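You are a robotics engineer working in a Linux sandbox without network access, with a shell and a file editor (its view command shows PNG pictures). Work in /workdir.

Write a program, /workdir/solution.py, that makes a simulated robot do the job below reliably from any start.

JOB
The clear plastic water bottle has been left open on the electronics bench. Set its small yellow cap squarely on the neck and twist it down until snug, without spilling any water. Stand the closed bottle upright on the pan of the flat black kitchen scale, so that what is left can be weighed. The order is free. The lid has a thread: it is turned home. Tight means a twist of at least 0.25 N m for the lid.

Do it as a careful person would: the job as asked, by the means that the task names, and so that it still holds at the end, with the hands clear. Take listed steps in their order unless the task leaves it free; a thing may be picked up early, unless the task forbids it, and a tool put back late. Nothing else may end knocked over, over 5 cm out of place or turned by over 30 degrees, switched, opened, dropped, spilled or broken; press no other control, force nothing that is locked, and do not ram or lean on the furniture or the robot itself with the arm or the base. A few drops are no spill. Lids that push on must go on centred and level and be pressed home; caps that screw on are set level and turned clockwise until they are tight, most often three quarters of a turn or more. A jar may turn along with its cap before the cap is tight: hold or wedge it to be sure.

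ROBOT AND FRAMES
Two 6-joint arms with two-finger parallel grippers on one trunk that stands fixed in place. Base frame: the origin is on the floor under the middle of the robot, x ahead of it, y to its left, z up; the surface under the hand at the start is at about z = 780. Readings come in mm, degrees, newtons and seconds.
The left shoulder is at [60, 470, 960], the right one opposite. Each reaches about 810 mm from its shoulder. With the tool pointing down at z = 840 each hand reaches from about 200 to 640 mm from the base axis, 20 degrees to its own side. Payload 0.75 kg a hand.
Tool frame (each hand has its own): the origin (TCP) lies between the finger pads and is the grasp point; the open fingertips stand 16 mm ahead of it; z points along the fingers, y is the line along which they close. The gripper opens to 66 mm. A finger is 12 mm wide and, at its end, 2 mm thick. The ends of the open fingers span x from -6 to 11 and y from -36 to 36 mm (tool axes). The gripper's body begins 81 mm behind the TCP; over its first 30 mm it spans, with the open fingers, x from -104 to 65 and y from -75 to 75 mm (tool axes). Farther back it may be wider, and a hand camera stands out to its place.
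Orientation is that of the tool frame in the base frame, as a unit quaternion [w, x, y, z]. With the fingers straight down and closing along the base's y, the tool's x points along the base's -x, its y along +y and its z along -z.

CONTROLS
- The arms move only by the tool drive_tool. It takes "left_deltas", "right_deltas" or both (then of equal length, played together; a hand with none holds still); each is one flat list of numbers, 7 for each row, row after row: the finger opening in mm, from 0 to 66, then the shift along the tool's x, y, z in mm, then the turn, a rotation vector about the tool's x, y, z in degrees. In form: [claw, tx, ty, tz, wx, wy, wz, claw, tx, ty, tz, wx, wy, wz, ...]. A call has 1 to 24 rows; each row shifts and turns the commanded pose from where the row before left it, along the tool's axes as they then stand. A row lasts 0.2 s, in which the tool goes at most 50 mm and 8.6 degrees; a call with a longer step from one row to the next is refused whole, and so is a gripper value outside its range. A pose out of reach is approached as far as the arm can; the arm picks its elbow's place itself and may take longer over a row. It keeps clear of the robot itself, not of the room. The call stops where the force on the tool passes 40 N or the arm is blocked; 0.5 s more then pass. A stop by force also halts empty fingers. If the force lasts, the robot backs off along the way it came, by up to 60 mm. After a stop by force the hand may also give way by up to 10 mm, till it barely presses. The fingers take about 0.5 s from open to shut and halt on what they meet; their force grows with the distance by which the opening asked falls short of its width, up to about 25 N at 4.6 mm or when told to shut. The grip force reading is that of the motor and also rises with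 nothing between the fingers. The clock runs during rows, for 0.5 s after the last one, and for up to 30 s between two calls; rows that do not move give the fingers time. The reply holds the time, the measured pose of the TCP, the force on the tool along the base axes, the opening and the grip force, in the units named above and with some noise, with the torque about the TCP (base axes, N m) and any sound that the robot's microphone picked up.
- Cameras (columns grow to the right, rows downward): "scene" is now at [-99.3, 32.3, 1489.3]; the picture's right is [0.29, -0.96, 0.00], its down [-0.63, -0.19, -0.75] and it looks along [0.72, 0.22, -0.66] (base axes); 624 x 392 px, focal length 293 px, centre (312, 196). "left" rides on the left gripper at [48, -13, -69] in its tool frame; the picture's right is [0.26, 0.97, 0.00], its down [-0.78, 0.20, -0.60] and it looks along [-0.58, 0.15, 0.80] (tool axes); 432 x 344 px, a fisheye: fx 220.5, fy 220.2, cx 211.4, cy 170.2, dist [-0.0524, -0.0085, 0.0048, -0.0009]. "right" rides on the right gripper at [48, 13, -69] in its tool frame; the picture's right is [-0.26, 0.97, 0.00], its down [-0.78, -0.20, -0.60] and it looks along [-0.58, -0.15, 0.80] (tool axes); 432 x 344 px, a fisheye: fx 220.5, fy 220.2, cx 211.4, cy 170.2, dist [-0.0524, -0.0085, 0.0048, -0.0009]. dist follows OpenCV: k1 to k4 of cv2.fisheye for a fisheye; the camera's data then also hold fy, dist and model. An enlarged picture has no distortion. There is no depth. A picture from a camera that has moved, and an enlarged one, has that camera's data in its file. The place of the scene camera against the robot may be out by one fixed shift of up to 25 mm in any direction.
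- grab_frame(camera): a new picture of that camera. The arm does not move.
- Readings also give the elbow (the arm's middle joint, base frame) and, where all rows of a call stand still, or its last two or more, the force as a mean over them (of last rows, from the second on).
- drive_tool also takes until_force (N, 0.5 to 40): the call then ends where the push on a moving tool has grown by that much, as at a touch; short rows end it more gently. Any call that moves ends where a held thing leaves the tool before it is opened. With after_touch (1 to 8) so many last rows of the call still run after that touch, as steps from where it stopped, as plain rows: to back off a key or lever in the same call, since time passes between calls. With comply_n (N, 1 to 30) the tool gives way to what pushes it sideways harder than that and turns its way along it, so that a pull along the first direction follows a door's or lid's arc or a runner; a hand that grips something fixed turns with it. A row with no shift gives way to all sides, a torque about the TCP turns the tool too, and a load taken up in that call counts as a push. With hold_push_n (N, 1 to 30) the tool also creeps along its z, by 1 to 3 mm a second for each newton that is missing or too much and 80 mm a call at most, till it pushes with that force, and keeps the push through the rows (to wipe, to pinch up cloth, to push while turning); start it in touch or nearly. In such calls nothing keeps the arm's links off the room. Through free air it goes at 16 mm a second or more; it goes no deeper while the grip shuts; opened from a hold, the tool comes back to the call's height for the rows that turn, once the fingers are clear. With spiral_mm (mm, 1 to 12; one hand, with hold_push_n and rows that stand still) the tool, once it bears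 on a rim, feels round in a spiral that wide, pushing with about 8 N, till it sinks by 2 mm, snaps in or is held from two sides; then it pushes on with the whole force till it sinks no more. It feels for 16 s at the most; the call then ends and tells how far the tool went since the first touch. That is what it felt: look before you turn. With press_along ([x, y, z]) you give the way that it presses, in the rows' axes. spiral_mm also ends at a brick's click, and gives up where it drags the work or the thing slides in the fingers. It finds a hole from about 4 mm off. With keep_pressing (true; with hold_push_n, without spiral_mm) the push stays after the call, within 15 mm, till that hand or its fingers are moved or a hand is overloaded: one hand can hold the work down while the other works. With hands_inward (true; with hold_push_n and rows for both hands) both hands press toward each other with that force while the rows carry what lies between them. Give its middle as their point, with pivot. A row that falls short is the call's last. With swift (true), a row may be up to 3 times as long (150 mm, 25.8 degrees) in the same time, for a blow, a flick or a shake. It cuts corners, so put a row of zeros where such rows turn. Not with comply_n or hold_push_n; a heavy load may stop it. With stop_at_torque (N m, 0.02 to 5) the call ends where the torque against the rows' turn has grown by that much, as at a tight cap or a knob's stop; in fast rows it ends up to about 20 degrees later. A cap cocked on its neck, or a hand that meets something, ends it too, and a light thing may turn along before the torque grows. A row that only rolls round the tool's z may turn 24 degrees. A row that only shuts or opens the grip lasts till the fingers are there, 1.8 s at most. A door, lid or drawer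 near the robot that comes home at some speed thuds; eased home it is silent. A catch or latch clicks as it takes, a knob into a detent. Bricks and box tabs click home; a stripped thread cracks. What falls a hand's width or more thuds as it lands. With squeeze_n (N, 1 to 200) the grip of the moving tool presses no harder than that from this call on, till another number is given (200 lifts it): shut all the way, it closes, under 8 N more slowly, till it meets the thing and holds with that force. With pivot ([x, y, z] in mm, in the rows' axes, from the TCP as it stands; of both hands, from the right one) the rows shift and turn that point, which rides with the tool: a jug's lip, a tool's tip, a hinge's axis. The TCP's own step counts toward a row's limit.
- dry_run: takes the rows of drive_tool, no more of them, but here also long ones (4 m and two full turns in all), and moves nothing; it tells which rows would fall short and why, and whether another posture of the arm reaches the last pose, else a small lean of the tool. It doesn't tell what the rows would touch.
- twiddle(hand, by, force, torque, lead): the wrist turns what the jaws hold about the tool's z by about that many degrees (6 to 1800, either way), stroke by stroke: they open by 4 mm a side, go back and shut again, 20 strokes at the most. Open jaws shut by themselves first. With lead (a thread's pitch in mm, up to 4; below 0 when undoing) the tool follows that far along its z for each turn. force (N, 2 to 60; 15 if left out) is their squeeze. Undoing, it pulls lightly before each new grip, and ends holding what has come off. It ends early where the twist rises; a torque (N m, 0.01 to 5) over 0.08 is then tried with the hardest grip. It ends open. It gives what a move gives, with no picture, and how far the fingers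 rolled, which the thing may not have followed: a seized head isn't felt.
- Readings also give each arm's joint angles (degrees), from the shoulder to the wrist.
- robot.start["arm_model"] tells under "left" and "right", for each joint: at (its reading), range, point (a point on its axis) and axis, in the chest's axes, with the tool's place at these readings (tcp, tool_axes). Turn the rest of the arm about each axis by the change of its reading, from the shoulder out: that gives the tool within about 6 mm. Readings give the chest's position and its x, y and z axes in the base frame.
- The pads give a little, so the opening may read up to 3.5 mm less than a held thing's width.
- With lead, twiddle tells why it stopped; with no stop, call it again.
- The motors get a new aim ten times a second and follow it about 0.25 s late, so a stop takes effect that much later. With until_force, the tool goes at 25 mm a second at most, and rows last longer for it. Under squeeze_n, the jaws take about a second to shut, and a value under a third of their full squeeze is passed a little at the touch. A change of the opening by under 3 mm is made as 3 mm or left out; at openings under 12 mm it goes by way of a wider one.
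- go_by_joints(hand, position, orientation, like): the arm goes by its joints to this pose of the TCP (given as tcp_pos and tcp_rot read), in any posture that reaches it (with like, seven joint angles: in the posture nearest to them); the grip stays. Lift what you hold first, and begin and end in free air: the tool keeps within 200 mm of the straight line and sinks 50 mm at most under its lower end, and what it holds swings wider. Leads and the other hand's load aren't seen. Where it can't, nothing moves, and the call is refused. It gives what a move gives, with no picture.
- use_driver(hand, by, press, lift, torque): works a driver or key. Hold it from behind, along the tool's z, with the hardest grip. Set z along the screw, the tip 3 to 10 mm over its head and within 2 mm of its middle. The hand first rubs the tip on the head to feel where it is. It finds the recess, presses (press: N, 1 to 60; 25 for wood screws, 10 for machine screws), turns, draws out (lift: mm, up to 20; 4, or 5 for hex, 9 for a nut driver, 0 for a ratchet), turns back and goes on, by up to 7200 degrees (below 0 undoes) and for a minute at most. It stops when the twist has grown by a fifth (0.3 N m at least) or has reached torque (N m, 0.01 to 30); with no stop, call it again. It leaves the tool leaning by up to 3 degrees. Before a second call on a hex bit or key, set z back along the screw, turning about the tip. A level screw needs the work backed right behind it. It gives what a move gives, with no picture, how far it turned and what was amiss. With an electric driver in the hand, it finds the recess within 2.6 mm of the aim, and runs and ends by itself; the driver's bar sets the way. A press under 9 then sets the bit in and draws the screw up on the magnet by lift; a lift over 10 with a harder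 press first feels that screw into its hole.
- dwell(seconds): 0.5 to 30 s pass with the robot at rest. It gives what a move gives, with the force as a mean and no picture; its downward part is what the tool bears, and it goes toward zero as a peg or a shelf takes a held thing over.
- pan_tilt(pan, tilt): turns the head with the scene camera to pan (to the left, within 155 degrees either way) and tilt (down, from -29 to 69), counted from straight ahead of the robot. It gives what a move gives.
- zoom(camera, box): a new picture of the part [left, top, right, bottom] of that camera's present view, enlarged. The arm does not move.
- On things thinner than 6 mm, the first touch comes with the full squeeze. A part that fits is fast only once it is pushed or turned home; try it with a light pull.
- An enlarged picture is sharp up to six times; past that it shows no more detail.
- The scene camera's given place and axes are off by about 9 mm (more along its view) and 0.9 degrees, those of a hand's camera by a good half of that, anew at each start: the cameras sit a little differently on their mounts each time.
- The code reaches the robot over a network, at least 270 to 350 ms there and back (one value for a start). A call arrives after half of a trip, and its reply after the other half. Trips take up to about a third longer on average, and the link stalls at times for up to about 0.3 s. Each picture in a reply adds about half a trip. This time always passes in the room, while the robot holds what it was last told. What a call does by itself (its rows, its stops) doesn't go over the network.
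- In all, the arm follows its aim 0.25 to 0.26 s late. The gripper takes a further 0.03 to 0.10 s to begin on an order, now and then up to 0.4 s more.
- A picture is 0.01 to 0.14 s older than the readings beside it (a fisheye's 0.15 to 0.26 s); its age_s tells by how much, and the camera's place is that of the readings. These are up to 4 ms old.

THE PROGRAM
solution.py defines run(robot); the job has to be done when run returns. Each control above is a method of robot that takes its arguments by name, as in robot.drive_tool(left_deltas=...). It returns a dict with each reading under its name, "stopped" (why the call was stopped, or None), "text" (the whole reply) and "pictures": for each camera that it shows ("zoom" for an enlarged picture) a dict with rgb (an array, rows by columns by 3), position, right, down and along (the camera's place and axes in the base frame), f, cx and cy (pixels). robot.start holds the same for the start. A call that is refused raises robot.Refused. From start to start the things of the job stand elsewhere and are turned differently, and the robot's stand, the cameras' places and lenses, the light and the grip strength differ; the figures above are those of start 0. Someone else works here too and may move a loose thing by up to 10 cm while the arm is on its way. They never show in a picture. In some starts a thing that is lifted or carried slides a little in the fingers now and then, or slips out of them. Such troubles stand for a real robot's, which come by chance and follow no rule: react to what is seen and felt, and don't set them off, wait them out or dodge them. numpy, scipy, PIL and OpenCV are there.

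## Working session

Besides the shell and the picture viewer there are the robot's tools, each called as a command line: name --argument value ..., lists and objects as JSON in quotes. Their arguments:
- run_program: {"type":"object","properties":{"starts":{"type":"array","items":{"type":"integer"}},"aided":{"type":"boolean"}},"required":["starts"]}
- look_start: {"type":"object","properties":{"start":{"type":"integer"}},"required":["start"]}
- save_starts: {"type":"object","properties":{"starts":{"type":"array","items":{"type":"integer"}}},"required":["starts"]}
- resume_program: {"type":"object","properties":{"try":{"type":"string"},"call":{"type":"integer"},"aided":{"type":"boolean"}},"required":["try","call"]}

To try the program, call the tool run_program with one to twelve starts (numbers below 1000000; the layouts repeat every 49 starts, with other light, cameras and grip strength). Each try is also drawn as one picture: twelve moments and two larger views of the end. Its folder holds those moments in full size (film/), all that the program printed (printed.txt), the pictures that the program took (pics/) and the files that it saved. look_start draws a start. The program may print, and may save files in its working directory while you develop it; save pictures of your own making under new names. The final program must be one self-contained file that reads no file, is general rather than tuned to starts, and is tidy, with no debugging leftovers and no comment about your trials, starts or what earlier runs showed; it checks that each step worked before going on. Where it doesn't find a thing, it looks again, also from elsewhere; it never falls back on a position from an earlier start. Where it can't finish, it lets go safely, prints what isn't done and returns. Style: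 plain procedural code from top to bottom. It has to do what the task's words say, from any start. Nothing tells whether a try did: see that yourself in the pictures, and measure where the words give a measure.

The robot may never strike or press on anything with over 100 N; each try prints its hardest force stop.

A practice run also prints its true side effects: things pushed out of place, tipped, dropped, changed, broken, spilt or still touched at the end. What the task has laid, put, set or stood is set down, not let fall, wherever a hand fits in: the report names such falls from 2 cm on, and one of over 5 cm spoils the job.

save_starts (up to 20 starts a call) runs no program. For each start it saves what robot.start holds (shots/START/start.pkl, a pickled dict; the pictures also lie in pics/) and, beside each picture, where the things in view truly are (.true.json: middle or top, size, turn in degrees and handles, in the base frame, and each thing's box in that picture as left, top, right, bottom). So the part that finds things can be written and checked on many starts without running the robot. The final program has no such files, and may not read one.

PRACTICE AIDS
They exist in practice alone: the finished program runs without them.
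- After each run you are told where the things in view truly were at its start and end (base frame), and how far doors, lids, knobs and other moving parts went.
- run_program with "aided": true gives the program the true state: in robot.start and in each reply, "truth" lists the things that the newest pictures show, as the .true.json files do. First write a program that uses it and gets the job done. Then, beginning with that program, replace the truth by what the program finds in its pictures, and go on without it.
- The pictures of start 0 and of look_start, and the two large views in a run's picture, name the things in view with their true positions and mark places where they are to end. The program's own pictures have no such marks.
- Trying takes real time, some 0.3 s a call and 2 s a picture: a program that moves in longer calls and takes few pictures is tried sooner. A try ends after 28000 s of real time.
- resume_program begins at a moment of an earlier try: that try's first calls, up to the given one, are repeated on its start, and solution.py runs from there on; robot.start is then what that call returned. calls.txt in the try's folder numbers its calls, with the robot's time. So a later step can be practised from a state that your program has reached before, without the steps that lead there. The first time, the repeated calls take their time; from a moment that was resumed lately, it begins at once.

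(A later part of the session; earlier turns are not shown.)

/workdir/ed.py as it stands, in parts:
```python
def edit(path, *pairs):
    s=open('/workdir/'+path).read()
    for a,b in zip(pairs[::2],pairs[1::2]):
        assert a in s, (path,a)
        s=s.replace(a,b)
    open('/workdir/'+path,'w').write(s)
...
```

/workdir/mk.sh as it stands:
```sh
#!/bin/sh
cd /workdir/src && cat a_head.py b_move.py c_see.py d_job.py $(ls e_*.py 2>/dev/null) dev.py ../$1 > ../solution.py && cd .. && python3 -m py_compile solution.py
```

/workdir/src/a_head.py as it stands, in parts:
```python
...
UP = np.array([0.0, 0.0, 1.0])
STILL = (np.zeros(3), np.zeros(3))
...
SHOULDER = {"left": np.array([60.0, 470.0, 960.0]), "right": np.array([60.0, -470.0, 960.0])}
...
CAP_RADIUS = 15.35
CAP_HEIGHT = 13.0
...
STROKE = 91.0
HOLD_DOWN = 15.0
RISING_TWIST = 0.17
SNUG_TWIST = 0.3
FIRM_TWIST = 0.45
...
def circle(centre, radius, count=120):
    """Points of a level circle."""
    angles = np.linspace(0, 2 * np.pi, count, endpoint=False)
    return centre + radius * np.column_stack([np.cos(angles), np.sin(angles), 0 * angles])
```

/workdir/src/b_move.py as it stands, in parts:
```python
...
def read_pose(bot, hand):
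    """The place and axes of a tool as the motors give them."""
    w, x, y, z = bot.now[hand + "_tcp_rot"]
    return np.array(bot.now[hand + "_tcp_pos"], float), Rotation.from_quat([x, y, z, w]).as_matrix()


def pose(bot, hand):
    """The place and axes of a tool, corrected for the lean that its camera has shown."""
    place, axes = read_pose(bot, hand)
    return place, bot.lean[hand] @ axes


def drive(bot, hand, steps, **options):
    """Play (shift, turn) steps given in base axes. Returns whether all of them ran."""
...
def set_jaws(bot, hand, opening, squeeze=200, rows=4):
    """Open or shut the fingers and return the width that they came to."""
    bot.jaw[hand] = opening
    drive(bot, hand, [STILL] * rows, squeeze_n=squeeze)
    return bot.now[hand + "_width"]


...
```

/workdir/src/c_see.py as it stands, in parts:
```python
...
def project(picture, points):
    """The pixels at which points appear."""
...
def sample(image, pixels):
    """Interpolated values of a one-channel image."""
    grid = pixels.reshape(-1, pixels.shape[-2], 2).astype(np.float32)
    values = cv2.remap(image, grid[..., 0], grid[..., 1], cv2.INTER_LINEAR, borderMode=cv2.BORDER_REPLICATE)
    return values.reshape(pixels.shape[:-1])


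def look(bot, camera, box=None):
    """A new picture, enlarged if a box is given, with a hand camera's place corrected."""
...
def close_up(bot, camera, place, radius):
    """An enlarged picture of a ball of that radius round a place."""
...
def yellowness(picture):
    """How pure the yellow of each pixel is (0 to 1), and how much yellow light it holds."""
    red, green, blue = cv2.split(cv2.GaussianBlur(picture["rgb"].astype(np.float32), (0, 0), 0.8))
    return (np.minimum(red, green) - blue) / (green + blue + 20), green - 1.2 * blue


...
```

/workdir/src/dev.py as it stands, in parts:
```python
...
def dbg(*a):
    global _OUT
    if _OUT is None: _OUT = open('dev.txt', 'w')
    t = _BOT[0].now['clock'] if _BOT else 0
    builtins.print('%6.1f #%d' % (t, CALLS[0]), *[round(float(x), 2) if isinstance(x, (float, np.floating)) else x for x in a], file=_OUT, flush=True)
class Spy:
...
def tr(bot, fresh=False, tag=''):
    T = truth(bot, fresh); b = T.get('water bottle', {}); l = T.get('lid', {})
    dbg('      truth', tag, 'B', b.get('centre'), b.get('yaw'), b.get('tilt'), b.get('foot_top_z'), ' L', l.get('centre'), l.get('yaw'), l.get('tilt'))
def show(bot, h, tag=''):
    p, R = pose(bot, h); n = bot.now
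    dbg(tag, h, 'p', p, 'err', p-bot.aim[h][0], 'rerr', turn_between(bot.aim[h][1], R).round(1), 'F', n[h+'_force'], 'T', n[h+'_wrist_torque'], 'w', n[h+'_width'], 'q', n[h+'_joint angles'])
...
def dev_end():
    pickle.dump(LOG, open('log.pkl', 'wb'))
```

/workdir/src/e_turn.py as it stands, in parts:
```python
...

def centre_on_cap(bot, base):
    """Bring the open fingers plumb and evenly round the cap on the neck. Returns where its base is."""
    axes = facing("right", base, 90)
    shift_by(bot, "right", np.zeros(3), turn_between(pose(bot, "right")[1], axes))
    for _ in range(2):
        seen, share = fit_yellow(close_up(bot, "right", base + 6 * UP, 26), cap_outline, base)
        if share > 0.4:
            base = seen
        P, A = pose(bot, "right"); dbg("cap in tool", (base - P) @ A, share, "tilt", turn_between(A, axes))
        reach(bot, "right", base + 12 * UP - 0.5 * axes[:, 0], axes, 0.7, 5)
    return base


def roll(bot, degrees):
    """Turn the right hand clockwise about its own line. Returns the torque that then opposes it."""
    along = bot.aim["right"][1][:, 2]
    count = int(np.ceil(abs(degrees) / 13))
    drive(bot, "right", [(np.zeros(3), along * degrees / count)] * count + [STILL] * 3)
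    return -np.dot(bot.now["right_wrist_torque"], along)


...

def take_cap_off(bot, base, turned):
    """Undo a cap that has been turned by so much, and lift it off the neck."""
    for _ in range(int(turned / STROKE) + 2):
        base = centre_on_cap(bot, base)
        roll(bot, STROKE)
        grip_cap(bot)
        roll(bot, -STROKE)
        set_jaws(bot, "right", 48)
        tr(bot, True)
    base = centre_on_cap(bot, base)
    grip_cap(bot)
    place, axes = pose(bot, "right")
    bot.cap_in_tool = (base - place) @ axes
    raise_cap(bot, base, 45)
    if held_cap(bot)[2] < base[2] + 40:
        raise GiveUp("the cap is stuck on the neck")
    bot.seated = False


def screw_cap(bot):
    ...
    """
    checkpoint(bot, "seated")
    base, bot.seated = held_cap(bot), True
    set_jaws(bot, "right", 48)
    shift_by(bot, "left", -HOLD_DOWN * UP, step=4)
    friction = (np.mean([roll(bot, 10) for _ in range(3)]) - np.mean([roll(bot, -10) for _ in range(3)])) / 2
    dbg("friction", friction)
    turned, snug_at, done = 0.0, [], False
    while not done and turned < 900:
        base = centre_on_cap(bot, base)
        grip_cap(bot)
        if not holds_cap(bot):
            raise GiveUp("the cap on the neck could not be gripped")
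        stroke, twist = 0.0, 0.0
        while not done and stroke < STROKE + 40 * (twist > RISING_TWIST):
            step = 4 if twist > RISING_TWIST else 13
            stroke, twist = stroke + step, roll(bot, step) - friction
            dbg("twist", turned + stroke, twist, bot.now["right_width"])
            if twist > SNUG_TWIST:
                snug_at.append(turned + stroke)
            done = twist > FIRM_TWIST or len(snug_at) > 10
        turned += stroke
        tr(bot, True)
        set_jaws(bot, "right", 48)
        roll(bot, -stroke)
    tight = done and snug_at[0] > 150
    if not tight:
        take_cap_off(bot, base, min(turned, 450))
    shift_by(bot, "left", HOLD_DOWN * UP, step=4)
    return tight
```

```bash
cd /workdir && for d in runs/036_start* runs/038_start*; do echo $d; awk '/checkpoint seated/{f=1} f' $d/dev.txt | grep -E "truth" | head -7 | sed -E 's/.* L //' | tr '\n' '|'; echo; done
```

```text
runs/036_start21
[340.0, -130.0, 992.0] -171.0 1|[339.0, -131.0, 991.0] 98.0 1|[336.0, -133.0, 990.0] 13.0 0|[336.0, -133.0, 990.0] 14.0 0|[336.0, -133.0, 990.0] 14.0 0|[336.0, -133.0, 990.0] 14.0 0|[336.0, -133.0, 990.0] 14.0 0|
runs/036_start22
[368.0, -119.0, 992.0] -171.0 1|[368.0, -119.0, 991.0] 98.0 1|[365.0, -120.0, 990.0] 16.0 0|[366.0, -120.0, 990.0] 16.0 0|[366.0, -120.0, 990.0] 16.0 0|[366.0, -120.0, 990.0] 16.0 0|[366.0, -120.0, 990.0] 16.0 0|
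runs/036_start23
[360.0, -122.0, 992.0] -178.0 0|[360.0, -122.0, 991.0] 91.0 0|[359.0, -124.0, 990.0] 5.0 0|[359.0, -124.0, 990.0] 5.0 0|[359.0, -124.0, 990.0] 5.0 0|[359.0, -124.0, 990.0] 5.0 0|[359.0, -124.0, 990.0] 5.0 0|
runs/036_start26
[339.0, -138.0, 992.0] -175.0 0|[339.0, -138.0, 991.0] 93.0 0|[338.0, -138.0, 990.0] 11.0 0|[338.0, -138.0, 990.0] 12.0 0|[338.0, -138.0, 990.0] 12.0 0|[338.0, -138.0, 990.0] 12.0 0|[338.0, -138.0, 990.0] 12.0 0|
runs/036_start27
[335.0, -136.0, 995.0] -168.0 2|[334.0, -136.0, 992.0] 103.0 1|[334.0, -136.0, 991.0] 13.0 0|[335.0, -136.0, 990.0] -68.0 1|[334.0, -138.0, 990.0] -68.0 0|[334.0, -138.0, 990.0] -68.0 0|[334.0, -138.0, 990.0] -68.0 0|
runs/036_start28
[333.0, -133.0, 992.0] -176.0 1|[332.0, -133.0, 991.0] 91.0 1|[330.0, -136.0, 991.0] 3.0 1|[334.0, -136.0, 990.0] 4.0 0|[334.0, -136.0, 990.0] 4.0 0|[334.0, -136.0, 990.0] 4.0 0|[334.0, -136.0, 990.0] 4.0 0|
runs/036_start29
[344.0, -120.0, 992.0] -176.0 1|[344.0, -121.0, 991.0] 92.0 1|[343.0, -121.0, 990.0] 11.0 1|[344.0, -119.0, 990.0] 11.0 0|[344.0, -119.0, 990.0] 11.0 0|[344.0, -119.0, 990.0] 11.0 0|[344.0, -119.0, 990.0] 11.0 0|
runs/036_start30
[350.0, -126.0, 992.0] -176.0 1|[350.0, -126.0, 991.0] 92.0 1|[348.0, -128.0, 990.0] 10.0 0|[348.0, -127.0, 990.0] 11.0 0|[348.0, -127.0, 990.0] 11.0 0|[348.0, -127.0, 990.0] 11.0 0|[348.0, -127.0, 990.0] 11.0 0|
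runs/036_start31
[359.0, -122.0, 992.0] -175.0 0|[359.0, -122.0, 991.0] 94.0 0|[358.0, -123.0, 990.0] 10.0 0|[358.0, -123.0, 990.0] 11.0 0|[358.0, -123.0, 990.0] 11.0 0|[358.0, -123.0, 990.0] 11.0 0|[358.0, -123.0, 990.0] 11.0 0|
runs/036_start32
[325.0, -144.0, 992.0] -168.0 0|[326.0, -143.0, 991.0] 99.0 1|[323.0, -143.0, 990.0] 13.0 1|[323.0, -144.0, 990.0] 13.0 0|[323.0, -144.0, 990.0] 13.0 0|[323.0, -144.0, 990.0] 13.0 0|[323.0, -144.0, 990.0] 13.0 0|
runs/036_start33
[344.0, -130.0, 992.0] -171.0 1|[344.0, -130.0, 991.0] 97.0 0|[343.0, -131.0, 990.0] 13.0 0|[343.0, -131.0, 990.0] 14.0 0|[343.0, -131.0, 990.0] 14.0 0|[343.0, -131.0, 990.0] 14.0 0|[343.0, -131.0, 990.0] 14.0 0|
runs/036_start34
[356.0, -124.0, 992.0] -169.0 0|[356.0, -124.0, 991.0] 100.0 0|[356.0, -124.0, 990.0] 14.0 0|[356.0, -124.0, 990.0] 14.0 0|[356.0, -124.0, 990.0] 14.0 0|[356.0, -124.0, 990.0] 14.0 0|[356.0, -124.0, 990.0] 14.0 0|
runs/038_start0
[328.0, -134.0, 992.0] -172.0 0|[327.0, -134.0, 991.0] 95.0 1|[326.0, -135.0, 990.0] 16.0 0|[326.0, -135.0, 990.0] 16.0 0|[326.0, -135.0, 990.0] 16.0 0|[326.0, -135.0, 990.0] 16.0 0|[326.0, -135.0, 990.0] 16.0 0|
runs/038_start15
[363.0, -114.0, 992.0] -171.0 0|[364.0, -113.0, 991.0] 97.0 0|[362.0, -114.0, 990.0] 14.0 0|[362.0, -114.0, 990.0] 14.0 0|[362.0, -114.0, 990.0] 14.0 0|[362.0, -114.0, 990.0] 14.0 0|[362.0, -114.0, 990.0] 14.0 0|
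runs/038_start22
[370.0, -117.0, 993.0] -171.0 1|[369.0, -118.0, 992.0] 98.0 1|[370.0, -118.0, 991.0] 8.0 1|[368.0, -118.0, 990.0] -40.0 0|[367.0, -117.0, 990.0] -39.0 0|[367.0, -117.0, 990.0] -39.0 0|[367.0, -117.0, 990.0] -39.0 0|
runs/038_start26
[336.0, -130.0, 992.0] -175.0 1|[336.0, -130.0, 991.0] 94.0 0|[335.0, -130.0, 990.0] 13.0 0|[335.0, -130.0, 990.0] 13.0 0|[335.0, -130.0, 990.0] 13.0 0|[335.0, -130.0, 990.0] 13.0 0|[335.0, -130.0, 990.0] 13.0 0|
runs/038_start27
[332.0, -134.0, 995.0] -162.0 1|[334.0, -134.0, 992.0] 107.0 1|[335.0, -133.0, 991.0] 16.0 1|[333.0, -133.0, 990.0] -65.0 1|[332.0, -134.0, 990.0] -65.0 0|[332.0, -134.0, 990.0] -65.0 0|[332.0, -134.0, 990.0] -65.0 0|
runs/038_start3
[346.0, -134.0, 992.0] -172.0 0|[347.0, -134.0, 991.0] 96.0 1|[345.0, -134.0, 990.0] 14.0 0|[344.0, -134.0, 990.0] 14.0 0|[344.0, -134.0, 990.0] 14.0 0|[344.0, -134.0, 990.0] 14.0 0|[344.0, -134.0, 990.0] 14.0 0|
runs/038_start33

runs/038_start35
[331.0, -140.0, 992.0] -168.0 0|[331.0, -139.0, 991.0] 102.0 0|[331.0, -139.0, 990.0] 17.0 0|[331.0, -139.0, 990.0] 18.0 0|[331.0, -139.0, 990.0] 18.0 0|[331.0, -139.0, 990.0] 18.0 0|[331.0, -139.0, 990.0] 18.0 0|
runs/038_start36
[338.0, -136.0, 992.0] -172.0 1|[336.0, -136.0, 991.0] 98.0 1|[336.0, -136.0, 990.0] 15.0 1|[335.0, -138.0, 990.0] 16.0 0|[335.0, -138.0, 990.0] 16.0 0|[335.0, -138.0, 990.0] 16.0 0|[335.0, -138.0, 990.0] 16.0 0|
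runs/038_start38
[332.0, -131.0, 992.0] -171.0 0|[332.0, -132.0, 991.0] 98.0 1|[331.0, -133.0, 990.0] 13.0 0|[332.0, -134.0, 990.0] 13.0 0|[332.0, -134.0, 990.0] 13.0 0|[332.0, -134.0, 990.0] 13.0 0|[332.0, -134.0, 990.0] 13.0 0|
runs/038_start39
[348.0, -129.0, 992.0] -172.0 1|[349.0, -129.0, 991.0] 96.0 1|[347.0, -129.0, 990.0] 15.0 0|[347.0, -130.0, 990.0] 16.0 0|[347.0, -130.0, 990.0] 16.0 0|[347.0, -130.0, 990.0] 16.0 0|[347.0, -130.0, 990.0] 16.0 0|
runs/038_start7
[348.0, -131.0, 992.0] -168.0 0|[348.0, -131.0, 991.0] 101.0 0|[348.0, -131.0, 990.0] 18.0 0|[348.0, -131.0, 990.0] 18.0 0|[348.0, -131.0, 990.0] 18.0 0|[348.0, -131.0, 990.0] 18.0 0|[348.0, -131.0, 990.0] 18.0 0|
```

```bash
cd /workdir && cat > e28.py <<'EOF'
def run(robot):
  bot = SimpleNamespace(robot=Spy(robot), now=robot.start, aim={}, jaw={'left': 0, 'right': 48}, lean={h: np.eye(3) for h in SHOULDER}, mount_error={h: np.zeros(3) for h in SHOULDER}, capped=False); _BOT[:] = [bot]
  for h in SHOULDER: bot.aim[h] = read_pose(bot, h)
  def note(tag):
    show(bot, 'right', tag); look(bot, 'right', [130, 70, 300, 240]); tr(bot)
  note('start'); show(bot, 'left')
  for k in range(3):
    set_jaws(bot, "right", 0, squeeze=8, rows=6)
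    set_jaws(bot, "right", 0); note('hard')
    drive(bot, 'right', [STILL] * 8, hold_push_n=3); note('push')
    for i in range(7):
      t = roll(bot, 13); note('roll %d %.2f' % (i, t))
    set_jaws(bot, 'right', 48); note('open')
    roll(bot, -91); note('back')
  dev_end()
EOF
./mk.sh e28.py; cat dv.py
```

```text
import sys,re
# compact view of a dev.txt: dv.py run [from_call [to_call]] [-f]  (-f keeps forces)
a=[x for x in sys.argv[1:] if not x.startswith('-')];lo=int(a[1]) if len(a)>1 else 0;hi=int(a[2]) if len(a)>2 else 10**9
prev=''
for l in open(f'runs/{a[0]}/dev.txt'):
    m=re.match(r'\s*([\d.]+) #(\d+) (.*)',l)
    if not m or not lo<=int(m[2])<=hi: continue
    t=m[3]
    if '-f' not in sys.argv: t=re.sub(r' F \[.*?\] T \[.*?\]','',t)
    if '-q' not in sys.argv: t=re.sub(r' q \[.*?\]','',t)
    t=re.sub(r'(\d\.\d)\d',r'\1',t) if '-p' not in sys.argv else t
    t=re.sub(r'\s+',' ',t).replace('[ ','[').replace(' ]',']').replace('.0,','').replace('.0]',']').replace('L None None None','').replace('B None None None None','')
    if t.startswith(' truth'): prev+=' |'+t[6:]
    else:
        if prev: print(prev[:230])
        prev=f'#{m[2]} {t}'
print(prev[:230])
```

resume_program --try "039_start114" --call 227 --aided true

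```text
start 114: the program ran to its end; ended at 413 s after 70 calls; force stops 0; side effects: bottle is still touched; picture: runs/043_start114/film.png
truly, at the start (base frame, mm): water bottle middle [453.0, -68.0, 886.0], turned 71.0 degrees; kitchen scale pan top [675.0, -190.0, 798.0], turned -90.0 degrees; lid middle [450.0, -150.0, 786.0], turned -90.0 degrees
truly, at the end (base frame, mm): water bottle middle [331.0, -128.0, 887.0], turned 62.0 degrees; kitchen scale pan top [675.0, -190.0, 798.0], turned -90.0 degrees; lid middle [332.0, -129.0, 990.0], turned -67.0 degrees; kitchen scale tare button middle [571.0, -245.0, 799.0], slid to -0.0 (shut 0.0, open 2.0); kitchen scale middle [657.0, -190.0, 789.0], turned -90.0 degrees; radio transmitter middle [649.0, 90.0, 800.0], turned -90.0 degrees
truly, parts that move: kitchen scale tare button slides from 0 (shut) to 2 (open) mm: -0 at the start, -0 to -0 on the way, -0 at the end; pitch stick turns from 0 (shut) to 24 (open) degrees: -0 at the start, -0 to -0 on the way, -0 at the end
```

```bash
cd /workdir && python3 dv.py 043_start114 -f | cut -c1-260; grep '>>' runs/043_start114/dev.txt | cut -c1-400
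```

```text
#0 start right p [329.9 -120.2 997.4] err [0. 0. 0.] rerr [0. 0. 0.] F [12.9, 16.4, 3.6] T [-0.2, 0.2, 0] w 48.1 | B [331 -128 887] 62.0 1 [780 994] L [331 -129 993] -157.0 1
#1  left p [343.7 -132.7 949.5] err [0. 0. 0.] rerr [0. 0. 0.] F [-0.9, 2 8.5] T [0.1, 0 0] w 37.0
#3 hard right p [329.4 -120.9 998.3] err [-0.5 -0.7 0.9] rerr [-0.1 -0.1 -0.] F [1.6, -0.6, 0] T [0.3, -0.1, 0] w 30.0 | B [330 -128 887] 62.0 1 [780 994] L [331 -129 994] -157.0 1
#5 push right p [330.7 -120. 997.6] err [0.8 0.2 0.2] rerr [0.4 -0.6 0.] F [9.3, 11.3, 10.6] T [-0.4, 0.4, 0] w 30.0 | B [331 -128 887] 62.0 1 [780 994] L [332 -128 994] -157.0 1
#7 roll 0 0.1 right p [331. -120.3 997.7] err [1.1 -0.1 0.3] rerr [0.8 -0.7 0.2] F [10.2, 12.3, 11] T [-0.4, 0.3, 0] w 30.0 | B [331 -128 887] 62.0 1 [780 994] L [332 -129 994] -170.0 2
#9 roll 1 0.0 right p [330.6 -120.8 997.3] err [0.7 -0.6 -0.1] rerr [0.6 -0.7 0.1] F [6.8, 7.6, 8.1] T [-0.3, 0.3, 0] w 30.0 | B [331 -128 887] 62.0 1 [780 994] L [332 -129 993] 177.0 1
#11 roll 2 0.1 right p [330.6 -121.1 997.2] err [0.7 -0.9 -0.2] rerr [0.6 -0.7 0.2] F [1.1, 0.2, -0.2] T [0 -0.3, 0.1] w 30.0 | B [331 -128 887] 62.0 1 [780 994] L [332 -129 993] 164.0 1
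#13 roll 3 0.0 right p [330.7 -121.4 997.1] err [0.8 -1.2 -0.3] rerr [0.6 -0.8 0.2] F [3.8, 4.3, 5.2] T [-0.5, 0.2, 0] w 30.0 | B [331 -128 887] 62.0 1 [780 994] L [332 -129 993] 151.0 1
#15 roll 4 0.1 right p [330.7 -121.7 997.] err [0.8 -1.5 -0.4] rerr [0.4 -0.8 0.4] F [4.2, 3.7, 5.5] T [-0.5, -0.1, 0] w 30.0 | B [331 -128 887] 62.0 1 [780 994] L [332 -129 993] 138.0 1
#17 roll 5 0.1 right p [330.5 -122. 997.] err [0.6 -1.8 -0.4] rerr [0.3 -0.8 0.4] F [1.1, 0.1, 1.7] T [-0.2, -0.2, 0.1] w 30.0 | B [331 -128 887] 62.0 1 [780 994] L [332 -129 993] 126.0 1
#19 roll 6 0.1 right p [330.3 -122.2 996.7] err [0.4 -2. -0.7] rerr [0.4 -0.6 0.1] F [0.4, -1.4, 1.1] T [-0.2, -0.1, 0.1] w 30.0 | B [331 -128 887] 62.0 1 [780 994] L [332 -129 992] 112.0 1
#21 open right p [329.4 -121.6 996.6] err [-0.5 -1.4 -0.8] rerr [0.6 -0.4 0.1] F [2 1.6, 2.1] T [-0.4, 0.1, -0] w 48.1 | B [331 -128 887] 62.0 1 [780 994] L [332 -129 992] 112.0 1
#23 back right p [329. -121.3 995.9] err [-0.9 -1.1 -1.5] rerr [0.5 -0.5 -0.4] F [0.3, -0.2, -0.5] T [-0.1, -0 -0] w 48.1 | B [331 -128 887] 62.0 1 [780 994] L [332 -129 992] 112.0 1
#26 hard right p [329. -121.1 995.9] err [-0.9 -0.9 -1.5] rerr [0.6 -0.6 -0.4] F [2.4, 0.6, -0.1] T [0.1, 0.2, -0] w 30.4 | B [330 -128 887] 62.0 1 [780 994] L [331 -129 992] 112.0 1
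#28 push right p [330. -120.5 996.2] err [0.1 -0.3 -1.2] rerr [1. -1. -0.3] F [1.3, 0.2, 3.6] T [0.2, -0 0] w 30.4 | B [331 -128 887] 62.0 1 [780 994] L [332 -129 992] 112.0 1
#30 roll 0 0.0 right p [330. -120.7 996.] err [0.1 -0.5 -1.4] rerr [1. -1.1 0.4] F [4.4, 5 6.4] T [-0.3, 0 0] w 30.4 | B [331 -128 887] 62.0 1 [780 994] L [332 -129 992] 100.0 1
#32 roll 1 0.0 right p [329.9 -121. 995.8] err [0. -0.8 -1.6] rerr [0.7 -1.1 0.5] F [4.6, 4.8, 6.6] T [-0.4, -0 0] w 30.4 | B [331 -128 887] 62.0 1 [780 994] L [332 -129 992] 86.0 1
#34 roll 2 0.0 right p [329.9 -121.5 995.3] err [0. -1.3 -2.1] rerr [0.8 -1.1 0.3] F [2.1, -0.1, 4.4] T [-0.3, -0 0] w 30.4 | B [331 -128 887] 62.0 1 [780 994] L [332 -129 992] 73.0 1
#36 roll 3 0.0 right p [329.8 -121.7 995.1] err [-0.1 -1.5 -2.3] rerr [0.7 -0.9 0.3] F [-2.7, -5.2, 0.3] T [-0.1, -0.1, 0] w 30.4 | B [331 -128 887] 62.0 1 [780 994] L [332 -129 992] 60.0 1
#38 roll 4 0.1 right p [329.8 -121.9 995.] err [-0.1 -1.7 -2.4] rerr [0.6 -0.9 0.2] F [-4.1, -6.1, 0.1] T [-0.1, -0.3, 0.1] w 30.4 | B [331 -128 887] 62.0 1 [780 994] L [331 -129 992] 47.0 1
#40 roll 5 0.0 right p [329.7 -121.9 995.1] err [-0.2 -1.7 -2.3] rerr [0.6 -0.8 0.4] F [2.1, 2.2, 4.8] T [-0.5, 0.1, 0] w 30.4 | B [331 -128 887] 62.0 1 [780 994] L [331 -129 992] 34.0 1
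#42 roll 6 0.0 right p [329.5 -122.1 995.] err [-0.4 -1.9 -2.4] rerr [0.6 -0.8 0.2] F [-4.6, -6.4, -0.5] T [0 -0.2, 0] w 30.4 | B [331 -128 887] 62.0 1 [780 994] L [331 -129 991] 21.0 1
#44 open right p [329.4 -121.9 995.1] err [-0.5 -1.7 -2.3] rerr [0.6 -0.8 -0.3] F [-4 -6.5, -2.3] T [-0 -0 0] w 47.5 | B [331 -128 887] 62.0 1 [780 994] L [331 -129 991] 21.0 1
#46 back right p [329.2 -121. 994.9] err [-0.7 -0.8 -2.5] rerr [0.9 -0.7 -0.3] F [-1.5, -2 0.6] T [0 -0.1, -0] w 47.5 | B [331 -128 887] 62.0 1 [780 994] L [331 -129 991] 21.0 1
#49 hard right p [329.6 -121.2 994.8] err [-0.3 -1. -2.6] rerr [0.9 -0.7 -0.1] F [0 0 1.5] T [-0.1, -0.1, -0] w 30.2 | B [331 -128 887] 62.0 1 [780 994] L [331 -129 991] 21.0 1
#51 push right p [330.2 -120.3 994.6] err [0.3 -0.1 -2.8] rerr [1.3 -1. -0.2] F [5 6.4, 11.4] T [-0.3, 0.4, 0] w 30.2 | B [331 -128 887] 62.0 1 [780 994] L [332 -129 991] 22.0 1
#53 roll 0 0.0 right p [330.1 -120.4 994.4] err [0.2 -0.2 -3.] rerr [1.2 -1. -0.] F [3.6, 1.9, 7.6] T [0 0.3, 0] w 30.0 | B [331 -128 887] 62.0 1 [780 994] L [332 -129 991] 9.0 0
#55 roll 1 0.0 right p [330.2 -120.6 994.2] err [0.3 -0.4 -3.2] rerr [1.1 -1.1 0.] F [1.7, 1.1, 5] T [0.2, 0.1, 0] w 30.0 | B [331 -128 887] 62.0 1 [780 994] L [332 -129 991] -4.0 0
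#57 roll 2 0.1 right p [330.3 -120.7 994.1] err [0.4 -0.5 -3.3] rerr [1.1 -1. 0.3] F [1.6, 0.7, 5.2] T [0 0 0.1] w 30.0 | B [331 -128 887] 62.0 1 [780 994] L [332 -129 991] -16.0 1
#59 roll 3 0.1 right p [330.6 -121.3 993.8] err [0.7 -1.1 -3.6] rerr [1. -1.2 0.3] F [2.9, 5.1, 8.7] T [-0.4, -0 0.1] w 30.0 | B [331 -128 887] 62.0 1 [780 994] L [332 -129 991] -29.0 1
#61 roll 4 0.0 right p [330.6 -121.5 993.7] err [0.7 -1.3 -3.7] rerr [1. -1.1 0.3] F [-0.4, -0.8, 4.8] T [-0.2, -0 0] w 30.0 | B [331 -128 887] 62.0 1 [780 994] L [332 -129 991] -42.0 1
#63 roll 5 0.0 right p [330.5 -121.7 993.5] err [0.6 -1.5 -3.9] rerr [0.9 -1.1 0.4] F [4.5, 3.9, 9.6] T [-0.6, 0.3, 0] w 30.0 | B [331 -128 887] 62.0 1 [780 994] L [332 -129 991] -55.0 1
#65 roll 6 0.3 right p [330.1 -121.8 993.5] err [0.2 -1.6 -3.9] rerr [0.8 -1.1 1.3] F [-2.2, -4.8, 2.8] T [-0 -0.2, 0.3] w 30.0 | B [331 -128 887] 62.0 1 [780 994] L [332 -129 990] -67.0 1
#67 open right p [330. -121. 992.4] err [0.1 -0.8 -5.] rerr [1.1 -1.1 -0.3] F [5 5.4, 6] T [-0.3, 0.2, 0] w 48.1 | B [331 -128 887] 62.0 1 [780 994] L [332 -129 990] -67.0 1
#69 back right p [329.2 -121. 992.] err [-0.7 -0.8 -5.4] rerr [1.1 -0.9 -0.3] F [-2.7, -3.6, -0.7] T [0.1, -0.1, -0] w 48.1 | B [331 -128 887] 62.0 1 [780 994] L [332 -129 990] -67.0 1
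```

```bash
cd /workdir && cat ev.py; for r in 032 033 034 036; do python3 ev.py $r; done 2>&1 | cut -c1-200
```

```text
import sys,re,glob
# one-line event trace of each start of a run
for d in sorted(glob.glob(f'runs/{sys.argv[1]}_start*'),key=lambda x:int(x.split('start')[1])):
    if len(sys.argv)>2 and d.split('start')[1] not in sys.argv[2:]: continue
    out=[];legs=0;tw=[]
    for l in open(d+'/dev.txt'):
        m=re.match(r'\s*([\d.]+) #(\d+) (.*)',l)
        if not m: continue
        t=m[3];n=m[2]
        if t.startswith('carry'): legs+=1; continue
        if t.startswith('twist'): tw.append(t.split()); continue
        e=None
        if t.startswith('gripped'): e='%s%s@%s'%(t.split()[1][0].upper(),re.search(r' w ([\d.]+)',t)[1],n)
        elif t.startswith('yellow') and float(t.split()[2])<0.6: e='SLID'
        elif t.startswith('cap sits'):
            v=[float(x) for x in re.search(r'\[(.*)\]',t)[1].split()]
            if abs(v[2]-17)>2.5 or abs(v[0]-1.8)>2.5: e='capslid(%.0f,%.0f)'%(v[0],v[2])
        elif t.startswith('put down'): e='putdown'
        elif t.startswith('RESULT'): e='gap%.1f'%float(t.split()[-1])
        elif '>>' in t: e='LEFT' if 'left the tool' in t else 'FORCE@'+n if 'force' in t else 'heard(%s)@%s'%(t.split('heard: ')[1][:14],n) if 'heard' in t else t[:70]
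        elif t.startswith('CHECK'): e='off'+re.sub(r'\s+',' ',t.split('off')[1])
        elif t.startswith(('GIVEUP','INJECT')): e=t
        elif 'checkpoint' in t and ('tight' in t): e='T%s:%s'%(tw[-1][1],tw[-1][2]) if tw else 'T'
        if e:
            if legs: out.append('c%d'%legs); legs=0
            out.append(e)
    print(d.split('_')[1],' '.join(out))
start1 L22.3@21 c11 L22.7@98 R30.2@120 c11 L37.1@173 gap-0.5 gap-0.2 gap-0.0 gap-7.0 T268.0:0.41 R27.0@402 c16 off [20.05 4.03 0. ]
start2 L22.9@20 c10 L22.9@73 R30.7@100 c7 SLID L22.9@147 c4 LEFT c1 L22.9@171 c8 L36.9@213 gap-5.7 T264.0:0.4 R29.1@369 c15 off [37.97 6.23 0. ] R29.6@446 c8 off [-5.17 -3.32 0. ]
start4 L22.8@24 c9 L22.4@75 R30.8@106 c10 L36.5@157 gap-0.2 gap-6.3 T268.0:0.43 R27.7@340 c17 off [13.44 0.91 0. ]
start5 L23.1@20 c9 L23.5@70 R30.6@102 c11 L37.7@157 gap-7.2 T372.0:0.43 R28.6@338 c16 off [30.1 1.4 0. ] R27.5@422 c8 FORCE@442 c7 GIVEUP the closed bottle could not be found
start6 L22.8@22 c7 L22.8@73 R30.4@92 c10 L36.0@143 gap-7.0 T359.0:0.42 R26.9@303 c17 off [28.89 4.5 0. ] R29.0@384 c8 off [2.37 4.86 0. ]
start8 L22.7@23 c10 L22.9@99 R30.2@122 c10 L36.3@175 gap-6.5 T264.0:0.44 R30.2@307 c16 off [18.5 5.81 0. ]
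start9 L22.7@21 R30.6@56 c11 L36.4@109 gap1.4 gap0.8 gap1.1 gap-0.2 gap0.5 gap-0.2 gap-0.2 gap0.1 gap-0.9 gap0.0 gap0.4 gap-0.3 gap-0.4 putdown R30.6@535 gap1.1 gap0.2 gap0.4 gap1.3 gap1.4 gap0.5 gap1
start10 L22.8@23 c5 LEFT c1 L23.2@56 c10 L23.6@98 R30.8@126 c12 L36.1@183 gap-7.1 T264.0:0.38 R28.1@343 c5 LEFT c1 off [-327.06 54.01 0. ] R28.1@387 c17 off [31.44 7.75 0. ] R28.5@464 c7 LEFT c2 off [
start11 L22.9@19 c7 L22.6@68 R30.4@102 capslid(-2,18) capslid(-2,18)    >> drive_tool ['right hand out of reach, approached as far as the a    >> drive_tool ['right hand out of reach, approached as fa
start24 L22.6@19 c11 L22.6@72 R30.4@100 c14 L36.0@162 gap-6.4 T264.0:0.4 R28.4@305 c17 off [23.91 10.24 0. ]
start25 L22.8@103 c10 L22.4@159 R30.8@190 c14 L34.4@253 gap-7.1 T263.0:0.39 R28.8@447 c17 off [28. -1.67 0. ] R27.6@528 c4 FORCE@540 c8 FORCE@555 c8 FORCE@571 c8 FORCE@587 c6 FORCE@599 c1 off [10.53 3
start37 L22.6@23 c11 L23.2@81 R30.4@113 c12 L33.8@171 gap-7.0 T268.0:0.43 R28.8@323 c17 off [19.29 9.8 0. ]
start49 
start50 
start61 
start62 
start63 
start64 
start65 
start66 
start67 
start68 
start69 
start70 
start9 L23.0@19 R30.6@43 c12 L35.6@98 gap-8.3 T268.0:0.44 R29.2@273 c17 off [21.83 7.11 0. ]
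start10 L23.2@23 c11 L23.6@73 R30.8@95 c12 L36.5@150 gap-8.7 T260.0:0.4 R26.6@299 c16 off [17.76 -2.24 0. ]
start11 L22.9@22 c9 L22.9@73 R30.4@97 c14 L36.6@162 gap-4.4 gap-6.4 T268.0:0.42 R31.0@348 c16 off [-10.61 -1.15 0. ]
start12 L24.0@29 R30.4@60 c14 L36.8@124 gap-6.8 T268.0:0.45 R27.6@286 c16 off [13.74 -4.18 0. ]
start13 L23.1@24 c10 L23.0@77 R30.6@103 c11 L37.1@156 gap-7.0 T442.0:0.38 R28.2@344 c16 off [5.67 1.53 0. ]
start14 L23.1@19 c8 L22.8@71 R30.6@93 c13 L36.3@151 gap-6.6 T264.0:0.25 R27.3@302 c16 off [15.65 -2.25 0. ]
start15 L23.4@26 R30.8@62 capslid(1,20) c6 LEFT c1 L22.6@96 c3 LEFT c1 L22.6@121 c10 L35.1@163 capslid(1,21) capslid(-0,21) gap-6.2 T264.0:0.4 R29.6@316 c16 off [ 4.61 -13.41 0. ]
start16 L23.1@23 c7 L23.4@76 R30.4@101 c12 L37.0@160 gap-7.1 T450.0:0.42 R28.4@351 c16 off [4.5 7.35 0. ]
start17 L23.3@24 R30.7@57 c16 L35.2@123 gap-7.1 T276.0:0.43 R28.6@284 c16 off [-18.61 -0. 0. ]
start18 L22.4@25 c4 SLID L22.7@65 c9 L22.7@112 R30.8@134 c3 SLID    >> drive_tool ["left hand out of reach, approached as far as the ar L22.7@173 c8    >> drive_tool ["left hand out of reach, approach
start19 L22.7@24 c9 L22.7@74 R30.5@99 c13 L36.7@158 capslid(1,23) gap-7.7 T264.0:0.42 R28.9@308 c16 off [7.17 5.38 0. ]
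start20 L22.4@24 c9 L23.2@152 R30.4@172 c11 L35.7@224 gap-8.7 T268.0:0.21 R26.2@368 c16 off [22.26 14.09 0. ]
start21 L22.8@24 c3 SLID L23.2@63 c8 L22.8@108 R30.4@139 c13 L35.6@198 gap-7.4 T272.0:0.48 R28.2@349 c16 off [-1.94 -0.65 0. ]
start22 L23.0@21 R30.6@53 c9 L35.6@104 gap-7.6 T272.0:0.47 R29.5@265 c16 off [-7.36 -6.06 0. ]
start23 L22.8@25 c8 L23.4@75 R30.6@108 c17 L35.3@178 gap-7.8 T284.0:0.48 R28.7@335 c16 off [18.09 3.26 0. ]
start26 L23.3@23 R30.5@57 c11 L36.5@112 gap-7.0 T272.0:0.48 R28.6@282 c18 off [-3.98 11.82 0. ]
start27 L23.0@24 c15 L23.0@83 R31.2@116 c12 L35.4@174 gap0.7 gap-6.1 T355.0:0.45 R27.0@386 c21 off [ 14.21 -10.82 0. ]
start28 L23.0@23 R30.8@57 c16 L34.6@122 gap-6.7 T280.0:0.51 R30.0@276 c16 off [11.14 -0.97 0. ]
start29 L22.9@25 c11 L22.7@78 R31.0@111 c12 L35.7@165 gap-8.5 T280.0:0.46 R26.2@327 c16 off [10.09 3.2 0. ]
start30 L23.9@20 c7 L23.1@68 R30.9@100 c12 L35.9@162 gap-6.7 T276.0:0.5 R28.1@352 c18 off [5.25 0.32 0. ]
start31 L22.6@26 c11 L22.9@158 R31.1@190 c13 L37.0@252 gap-7.3 T280.0:0.47 R27.4@427 c15 off [13. -7.06 0. ]
start32 L23.2@22 c7 L22.8@137 R30.4@166 c12 L35.7@222 gap-7.3 T272.0:0.47 R27.0@371 c17 off [19.3 -0.73 0. ]
start33 L22.6@27 c8 L22.6@76 R30.4@101 c13 L36.1@157 gap-7.1 T272.0:0.47 R27.4@332 c16 off [6.71 5.74 0. ]
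start34 L22.8@26 c9 L23.1@77 R30.7@101 capslid(4,20) c12 L37.1@156 capslid(4,20) capslid(3,24) gap-7.9 T272.0:0.51 R28.7@337 c18 off [-4.06 0.76 0. ]
```

```bash
cd /workdir && for d in runs/03[2346]_start*; do n=$(grep -c "sits" $d/dev.txt); echo "$d $(grep -E 'sits|slid|lost' $d/dev.txt | sed -E 's/^ *[0-9.]+ //' | cut -c1-60 | tr '\n' '|' | cut -c1-260)"; done; cat src/d_job.py | grep -n "dbg" | head -50
```

```text
runs/032_start1 #126 cap sits [ 3.27  0.41 17.39] 30.2|#175 cap sits [ 3.47  0.18 17.54] 30.2|#187 cap sits [ 3.62  1.05 17.  ] 30.2|
runs/032_start10 #132 cap sits [ 0.33 -0.14 17.45] 30.4|#185 cap sits [ 0.64 -0.19 17.05] 30.4|#202 cap sits [ 0.12  0.12 16.9 ] 30.4|
runs/032_start11 #108 cap sits [-1.72 -0.24 17.54] 30.1|#109 cap sits [-1.6  -0.25 17.6 ] 30.1|#262 cap sits [ 0.67  0.15 17.73] 30.4|#320 cap sits [ 1.    0.08 17.4 ] 30.4|#331 cap sits [ 0.76 -0.23 16.94] 30.4|
runs/032_start2 #106 cap sits [ 2.15 -0.07 17.3 ] 30.7|#215 cap sits [ 2.15  0.13 17.49] 30.4|#227 cap sits [ 3.13  0.1  16.32] 30.2|
runs/032_start24 #107 cap sits [ 0.51 -0.56 16.58] 30.4|#164 cap sits [ 0.4  -0.4  17.07] 30.4|#173 cap sits [ 1.19  0.14 16.71] 30.4|
runs/032_start25 #199 cap sits [ 2.07 -0.19 17.49] 30.8|#255 cap sits [ 1.99 -0.14 17.75] 30.4|#267 cap sits [ 1.88  0.16 17.42] 30.4|
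runs/032_start37 #119 cap sits [ 2.09 -0.23 17.77] 30.4|#173 cap sits [ 2.18 -0.17 17.77] 30.4|#183 cap sits [ 2.24 -0.42 17.49] 30.4|
runs/032_start4 #112 cap sits [ 0.86 -0.22 17.38] 30.8|#159 cap sits [ 1.27 -0.33 17.04] 30.4|#169 cap sits [ 1.02 -0.48 17.45] 30.4|
runs/032_start5 #108 cap sits [ 2.23 -0.48 18.03] 30.6|#159 cap sits [ 2.3   0.28 17.56] 30.6|#172 cap sits [ 2.33 -0.01 17.82] 30.6|
runs/032_start6 #98 cap sits [ 3.11  0.25 16.33] 30.4|#145 cap sits [ 3.05  0.15 16.5 ] 30.4|#156 cap sits [ 2.46  0.55 16.64] 30.4|
runs/032_start8 #129 cap sits [ 0.52  0.4  16.56] 30.2|#177 cap sits [ 0.43 -0.02 17.06] 30.0|#188 cap sits [ 0.65 -0.51 16.64] 30.0|
runs/032_start9 #62 cap sits [ 1.05 -0.4  17.49] 30.6|#111 cap sits [ 0.91 -0.28 17.28] 30.6|#121 cap sits [ 1.69 -0.38 16.96] 30.6|#539 cap sits [ 3.96 -0.75 17.94] 30.6|#540 cap sits [ 3.94 -0.74 17.75] 30.6|#553 cap sits [ 4.08 -0.58 17.85] 30.6|
runs/033_start49 
runs/033_start50 
runs/033_start61 
runs/033_start62 
runs/033_start63 
runs/033_start64 
runs/033_start65 
runs/033_start66 
runs/033_start67 
runs/033_start68 
runs/033_start69 
runs/033_start70 
runs/034_start10 #101 cap sits [ 1.26 -0.49 17.18] 30.8|#152 cap sits [ 1.19 -0.21 17.13] 30.4|#169 cap sits [ 0.55  0.2  17.22] 30.4|
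runs/034_start11 #103 cap sits [ 1.95  0.01 17.66] 30.4|#164 cap sits [ 2.32  0.41 17.45] 30.4|#175 cap sits [ 1.88  0.   17.32] 30.4|
runs/034_start12 #65 cap sits [ 1.28  0.16 17.32] 30.4|#126 cap sits [ 1.51 -0.02 17.43] 30.4|#135 cap sits [ 2.01 -0.14 17.24] 30.4|
runs/034_start13 #109 cap sits [ 3.56 -0.35 17.53] 30.6|#158 cap sits [ 3.58 -0.49 17.33] 30.6|#172 cap sits [ 2.8  -0.11 17.33] 30.6|
runs/034_start14 #99 cap sits [ 2.39 -0.18 17.19] 30.6|#153 cap sits [ 2.5   0.17 16.85] 30.6|#165 cap sits [ 1.97 -0.02 17.58] 30.6|
runs/034_start15 #68 cap sits [ 0.78 -0.55 20.27] 30.4|#165 cap sits [ 0.8  -0.34 20.57] 30.4|#183 cap sits [-0.15  0.03 20.94] 30.4|
runs/034_start16 #106 cap sits [ 2.5  -0.25 17.26] 30.4|#162 cap sits [ 2.56 -0.15 16.88] 30.4|#174 cap sits [ 2.88 -0.26 17.32] 30.4|
runs/034_start17 #63 cap sits [ 3.04 -0.01 18.4 ] 30.6|#125 cap sits [ 2.87 -0.   18.48] 30.5|#141 cap sits [ 2.63 -1.12 18.1 ] 30.3|
runs/034_start18 #140 cap sits [ 3.05 -0.79 16.87] 30.8|#225 cap sits [ 3.17  0.1  17.18] 30.8|#237 cap sits [ 3.75  0.93 20.02] 30.6|
runs/034_start19 #107 cap sits [ 0.73 -0.09 17.32] 30.5|#160 cap sits [ 0.85 -0.4  17.62] 30.5|#173 cap sits [ 1.34 -0.3  22.57] 30.2|
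runs/034_start20 #178 cap sits [ 2.22 -0.69 16.67] 30.4|#226 cap sits [ 2.29 -0.49 16.25] 30.0|#240 cap sits [ 1.62 -0.5  15.96] 30.0|
runs/034_start9 #49 cap sits [ 1.36 -0.17 17.53] 30.6|#100 cap sits [ 1.59 -0.16 17.25] 30.6|#144 cap sits [ 1.87 -1.01 17.97] 30.6|
runs/036_start21 #145 cap sits [ 2.46 -0.46 17.64] 30.4|#200 cap sits [ 2.44 -0.28 16.83] 30.4|#214 cap sits [ 2.73  0.14 16.91] 30.4|
runs/036_start22 #58 cap sits [ 4.17 -0.1  17.78] 30.2|#106 cap sits [ 3.79 -0.03 17.39] 30.2|#118 cap sits [ 3.8  -0.7  17.72] 30.2|
runs/036_start23 #114 cap sits [ 3.01  0.17 16.32] 30.6|#180 cap sits [ 3.17  0.27 16.03] 30.6|#193 cap sits [ 2.31 -0.15 16.78] 30.6|
runs/036_start26 #63 cap sits [ 0.4   0.29 16.65] 30.5|#114 cap sits [ 0.83  0.22 16.45] 30.5|#126 cap sits [ 0.77  0.22 16.55] 30.5|
runs/036_start27 #122 cap sits [ 3.33 -0.1  18.96] 31.2|#176 cap sits [ 3.37  0.31 18.76] 31.0|#193 cap sits [ 3.01  1.32 19.5 ] 30.6|
runs/036_start28 #63 cap sits [ 0.31 -0.12 17.59] 30.8|#124 cap sits [ 0.39  0.48 17.75] 30.8|#136 cap sits [ 0.7  -0.08 17.27] 30.8|
runs/036_start29 #117 cap sits [ 2.3  -0.61 17.61] 31.0|#167 cap sits [ 2.23 -0.77 17.62] 30.9|#188 cap sits [ 1.97 -0.34 17.88] 30.9|
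runs/036_start30 #107 cap sits [ 3.01  0.05 18.38] 30.9|#164 cap sits [ 3.39 -0.24 18.23] 30.7|#193 cap sits [ 3.41  0.2  18.19] 30.7|
runs/036_start31 #196 cap sits [ 3.31 -0.04 18.35] 31.1|#254 cap sits [ 3.04 -0.   18.17] 30.7|#268 cap sits [ 2.51  0.76 18.53] 30.7|
runs/036_start32 #172 cap sits [ 1.31 -0.11 17.1 ] 30.4|#224 cap sits [ 1.17 -0.33 17.48] 30.4|#234 cap sits [ 1.98  0.3  16.94] 30.4|
runs/036_start33 #106 cap sits [ 2.31  0.34 17.54] 30.4|#159 cap sits [ 2.27  0.13 17.39] 30.4|#171 cap sits [ 2.12  0.26 17.23] 30.4|
runs/036_start34 #107 cap sits [ 3.57  0.4  19.73] 30.4|#158 cap sits [ 3.52  0.16 20.  ] 30.4|#170 cap sits [ 3.45 -0.02 24.36] 30.2|
40:        tr(bot); dbg("seen", seen, seen - band)
68:        dbg("bottle in scene", band); tr(bot)
107:    dbg("yellow", np.sum(bot.grip_mark), np.sum(near_yellow & bot.grip_mark) / max(np.sum(bot.grip_mark), 1))
195:    dbg("room", room)
230:        tr(bot); dbg("seen", seen, seen - base, "room", room_beside(bot, seen))
245:    dbg("cap in tool", bot.cap_in_tool, "bench", base[2])
272:    dbg("cap sits", bot.cap_in_tool, bot.now["right_width"]); tr(bot)
291:    dbg("put down", base); tr(bot, True)
```

```bash
cd /workdir && cat ed.py; cat e19.py; cat final.py; cat runs/039_start114/pics/276_zoom.json | head -c 700; cp -r src src_v4
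```

```text
def edit(path, *pairs):
    s=open('/workdir/'+path).read()
    for a,b in zip(pairs[::2],pairs[1::2]):
        assert a in s, (path,a)
        s=s.replace(a,b)
    open('/workdir/'+path,'w').write(s)
def between(path, start, end, new):
    s=open('/workdir/'+path).read(); a=s.index(start); b=s.index(end,a) if end else len(s)
    open('/workdir/'+path,'w').write(s[:a]+new+s[b:])
def run(robot):
  bot = dev_start(robot)
  try:
    do_job(bot)
  finally:
    dev_end()
import re
s=''.join(open('/workdir/src/%s.py'%f).read().rstrip('\n')+'\n\n\n' for f in 'a_head b_move c_see d_job e_seat e_turn e_weigh'.split())
out=[]
for l in s.split('\n'):
    t=l.strip()
    if re.match(r'(if bot.capped: |P, A = pose\(bot, "right"\); )?(dbg|show|tr|checkpoint)\(',t): continue
    out.append(re.sub(r'; tr\(bot(, True)?\)$','',l))
s='\n'.join(out).rstrip('\n')+'\n'
s=s.replace('def do_job(bot):\n','def run(robot):\n    bot = start_up(robot)\n').replace('bot.robot.Refused','robot.Refused')
s=re.sub(r'\n{4,}','\n\n\n',s)
assert not re.search(r'\b(dbg|show|tr|checkpoint)\(',s)
open('/workdir/solution.py','w').write(s)
print(len(s.split('\n')),'lines; long:',[i+1 for i,l in enumerate(s.split('\n')) if len(l)>120])
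{"position": [286.6, -154.1, 1068.4], "right": [-0.6059, 0.7955, -0.0111], "down": [0.6077, 0.4718, 0.6389], "along": [0.5135, 0.3802, -0.7693], "f": 647.4, "cx": 213.8, "cy": 333.8, "age_s": 0.214}
```

```bash
cd /workdir && cat > /tmp/p1.py <<'EOF'
exec(open('ed.py').read())
edit('src/a_head.py', 'HOLD_DOWN = 15.0\n', 'HOLD_DOWN = 15.0\nCAP_PUSH = 3.0\n')
edit('src/e_turn.py',
'''def centre_on_cap(bot, base):''',
'''def cap_on_neck(bot, base):
    """Look between the open fingers. Returns whether the cap's yellow top still covers the mouth."""
    picture = close_up(bot, "right", base + 6 * UP, 26)
    top = project(picture, circle(base + CAP_HEIGHT * UP, CAP_RADIUS / 2))
    dbg("cap top", np.mean(sample(yellowness(picture)[0], top) > 0.26))
    return np.mean(sample(yellowness(picture)[0], top) > 0.26) > 0.5


def centre_on_cap(bot, base):''',
'''def take_cap_off(bot, base, turned):''',
'''def press_cap(bot):
    """Bear lightly on the gripped cap, so that its thread takes; the robot lowers its aim for this by itself."""
    show(bot, "right", "before push")
    drive(bot, "right", [STILL] * 8, hold_push_n=CAP_PUSH)
    show(bot, "right", "after push")
    bot.aim["right"] = pose(bot, "right")[0], bot.aim["right"][1]


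def take_cap_off(bot, base, turned):''',
'''    while not done and turned < 900:
''','''    while not done and turned < 900 and cap_on_neck(bot, base):
''',
'''        stroke, twist = 0.0, 0.0
''','''        press_cap(bot)
        stroke, twist = 0.0, 0.0
''',
'''    tight = done and snug_at[0] > 150
    if not tight:
''','''    bot.seated = cap_on_neck(bot, base)
    tight = bot.seated and done and snug_at[0] > 150
    if bot.seated and not tight:
''')
EOF
python3 /tmp/p1.py && ./mk.sh e19.py && cat src/e_weigh.py | tail -45
```

```text
    set_down(bot, "right", floor + SCALE_HEIGHT)


def weigh_bottle(bot):
    """Stand the closed bottle on the pan with the right hand, and check from the head that it is there."""
    base = find_closed_bottle(bot)
    scale = find_scale(bot, base[2] - CAP_ABOVE_FOOT)
    for _ in range(10):
        grip_bottle(bot, "right", CLOSED_GRIP)
        carry_to_pan(bot, scale, base); tr(bot, True)
        release_bottle(bot, "right")
        base = find_closed_bottle(bot)
        follow_scale(bot, scale)
        dbg("CHECK", base, scale.pan, "off", sighted(bot, base, scale.bench + SCALE_HEIGHT) - scale.pan); tr(bot)
        if length(sighted(bot, base, scale.bench + SCALE_HEIGHT) - scale.pan) < ON_PAN:
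            return
    raise GiveUp("the bottle could not be stood on the pan")


def let_go(bot):
    """Put down whatever is still held, and take the hands clear."""
    if holds_cap(bot) and not bot.seated:
        shift_by(bot, "right", MOST_SAG * UP, step=5)
        put_cap_down(bot)
    for hand in ("right", "left"):
        if is_level(bot, hand) and bot.jaw[hand] == 0:
            set_down(bot, hand, BENCH + RING_ABOVE_FOOT)
            release_bottle(bot, hand)
        else:
            set_jaws(bot, hand, 66)
            park(bot, hand)


def do_job(bot):
    try:
        close_bottle(bot)
        weigh_bottle(bot)
        print("Done: the cap is tight and the bottle stands on the pan.")
    except (GiveUp, bot.robot.Refused) as trouble:
        dbg("GIVEUP", trouble)
        undone = ("" if bot.capped else "the cap is not tight and ") + "the bottle is not on the pan"
        print(f"Not done: {undone}, because {trouble}.")
        let_go(bot)
```

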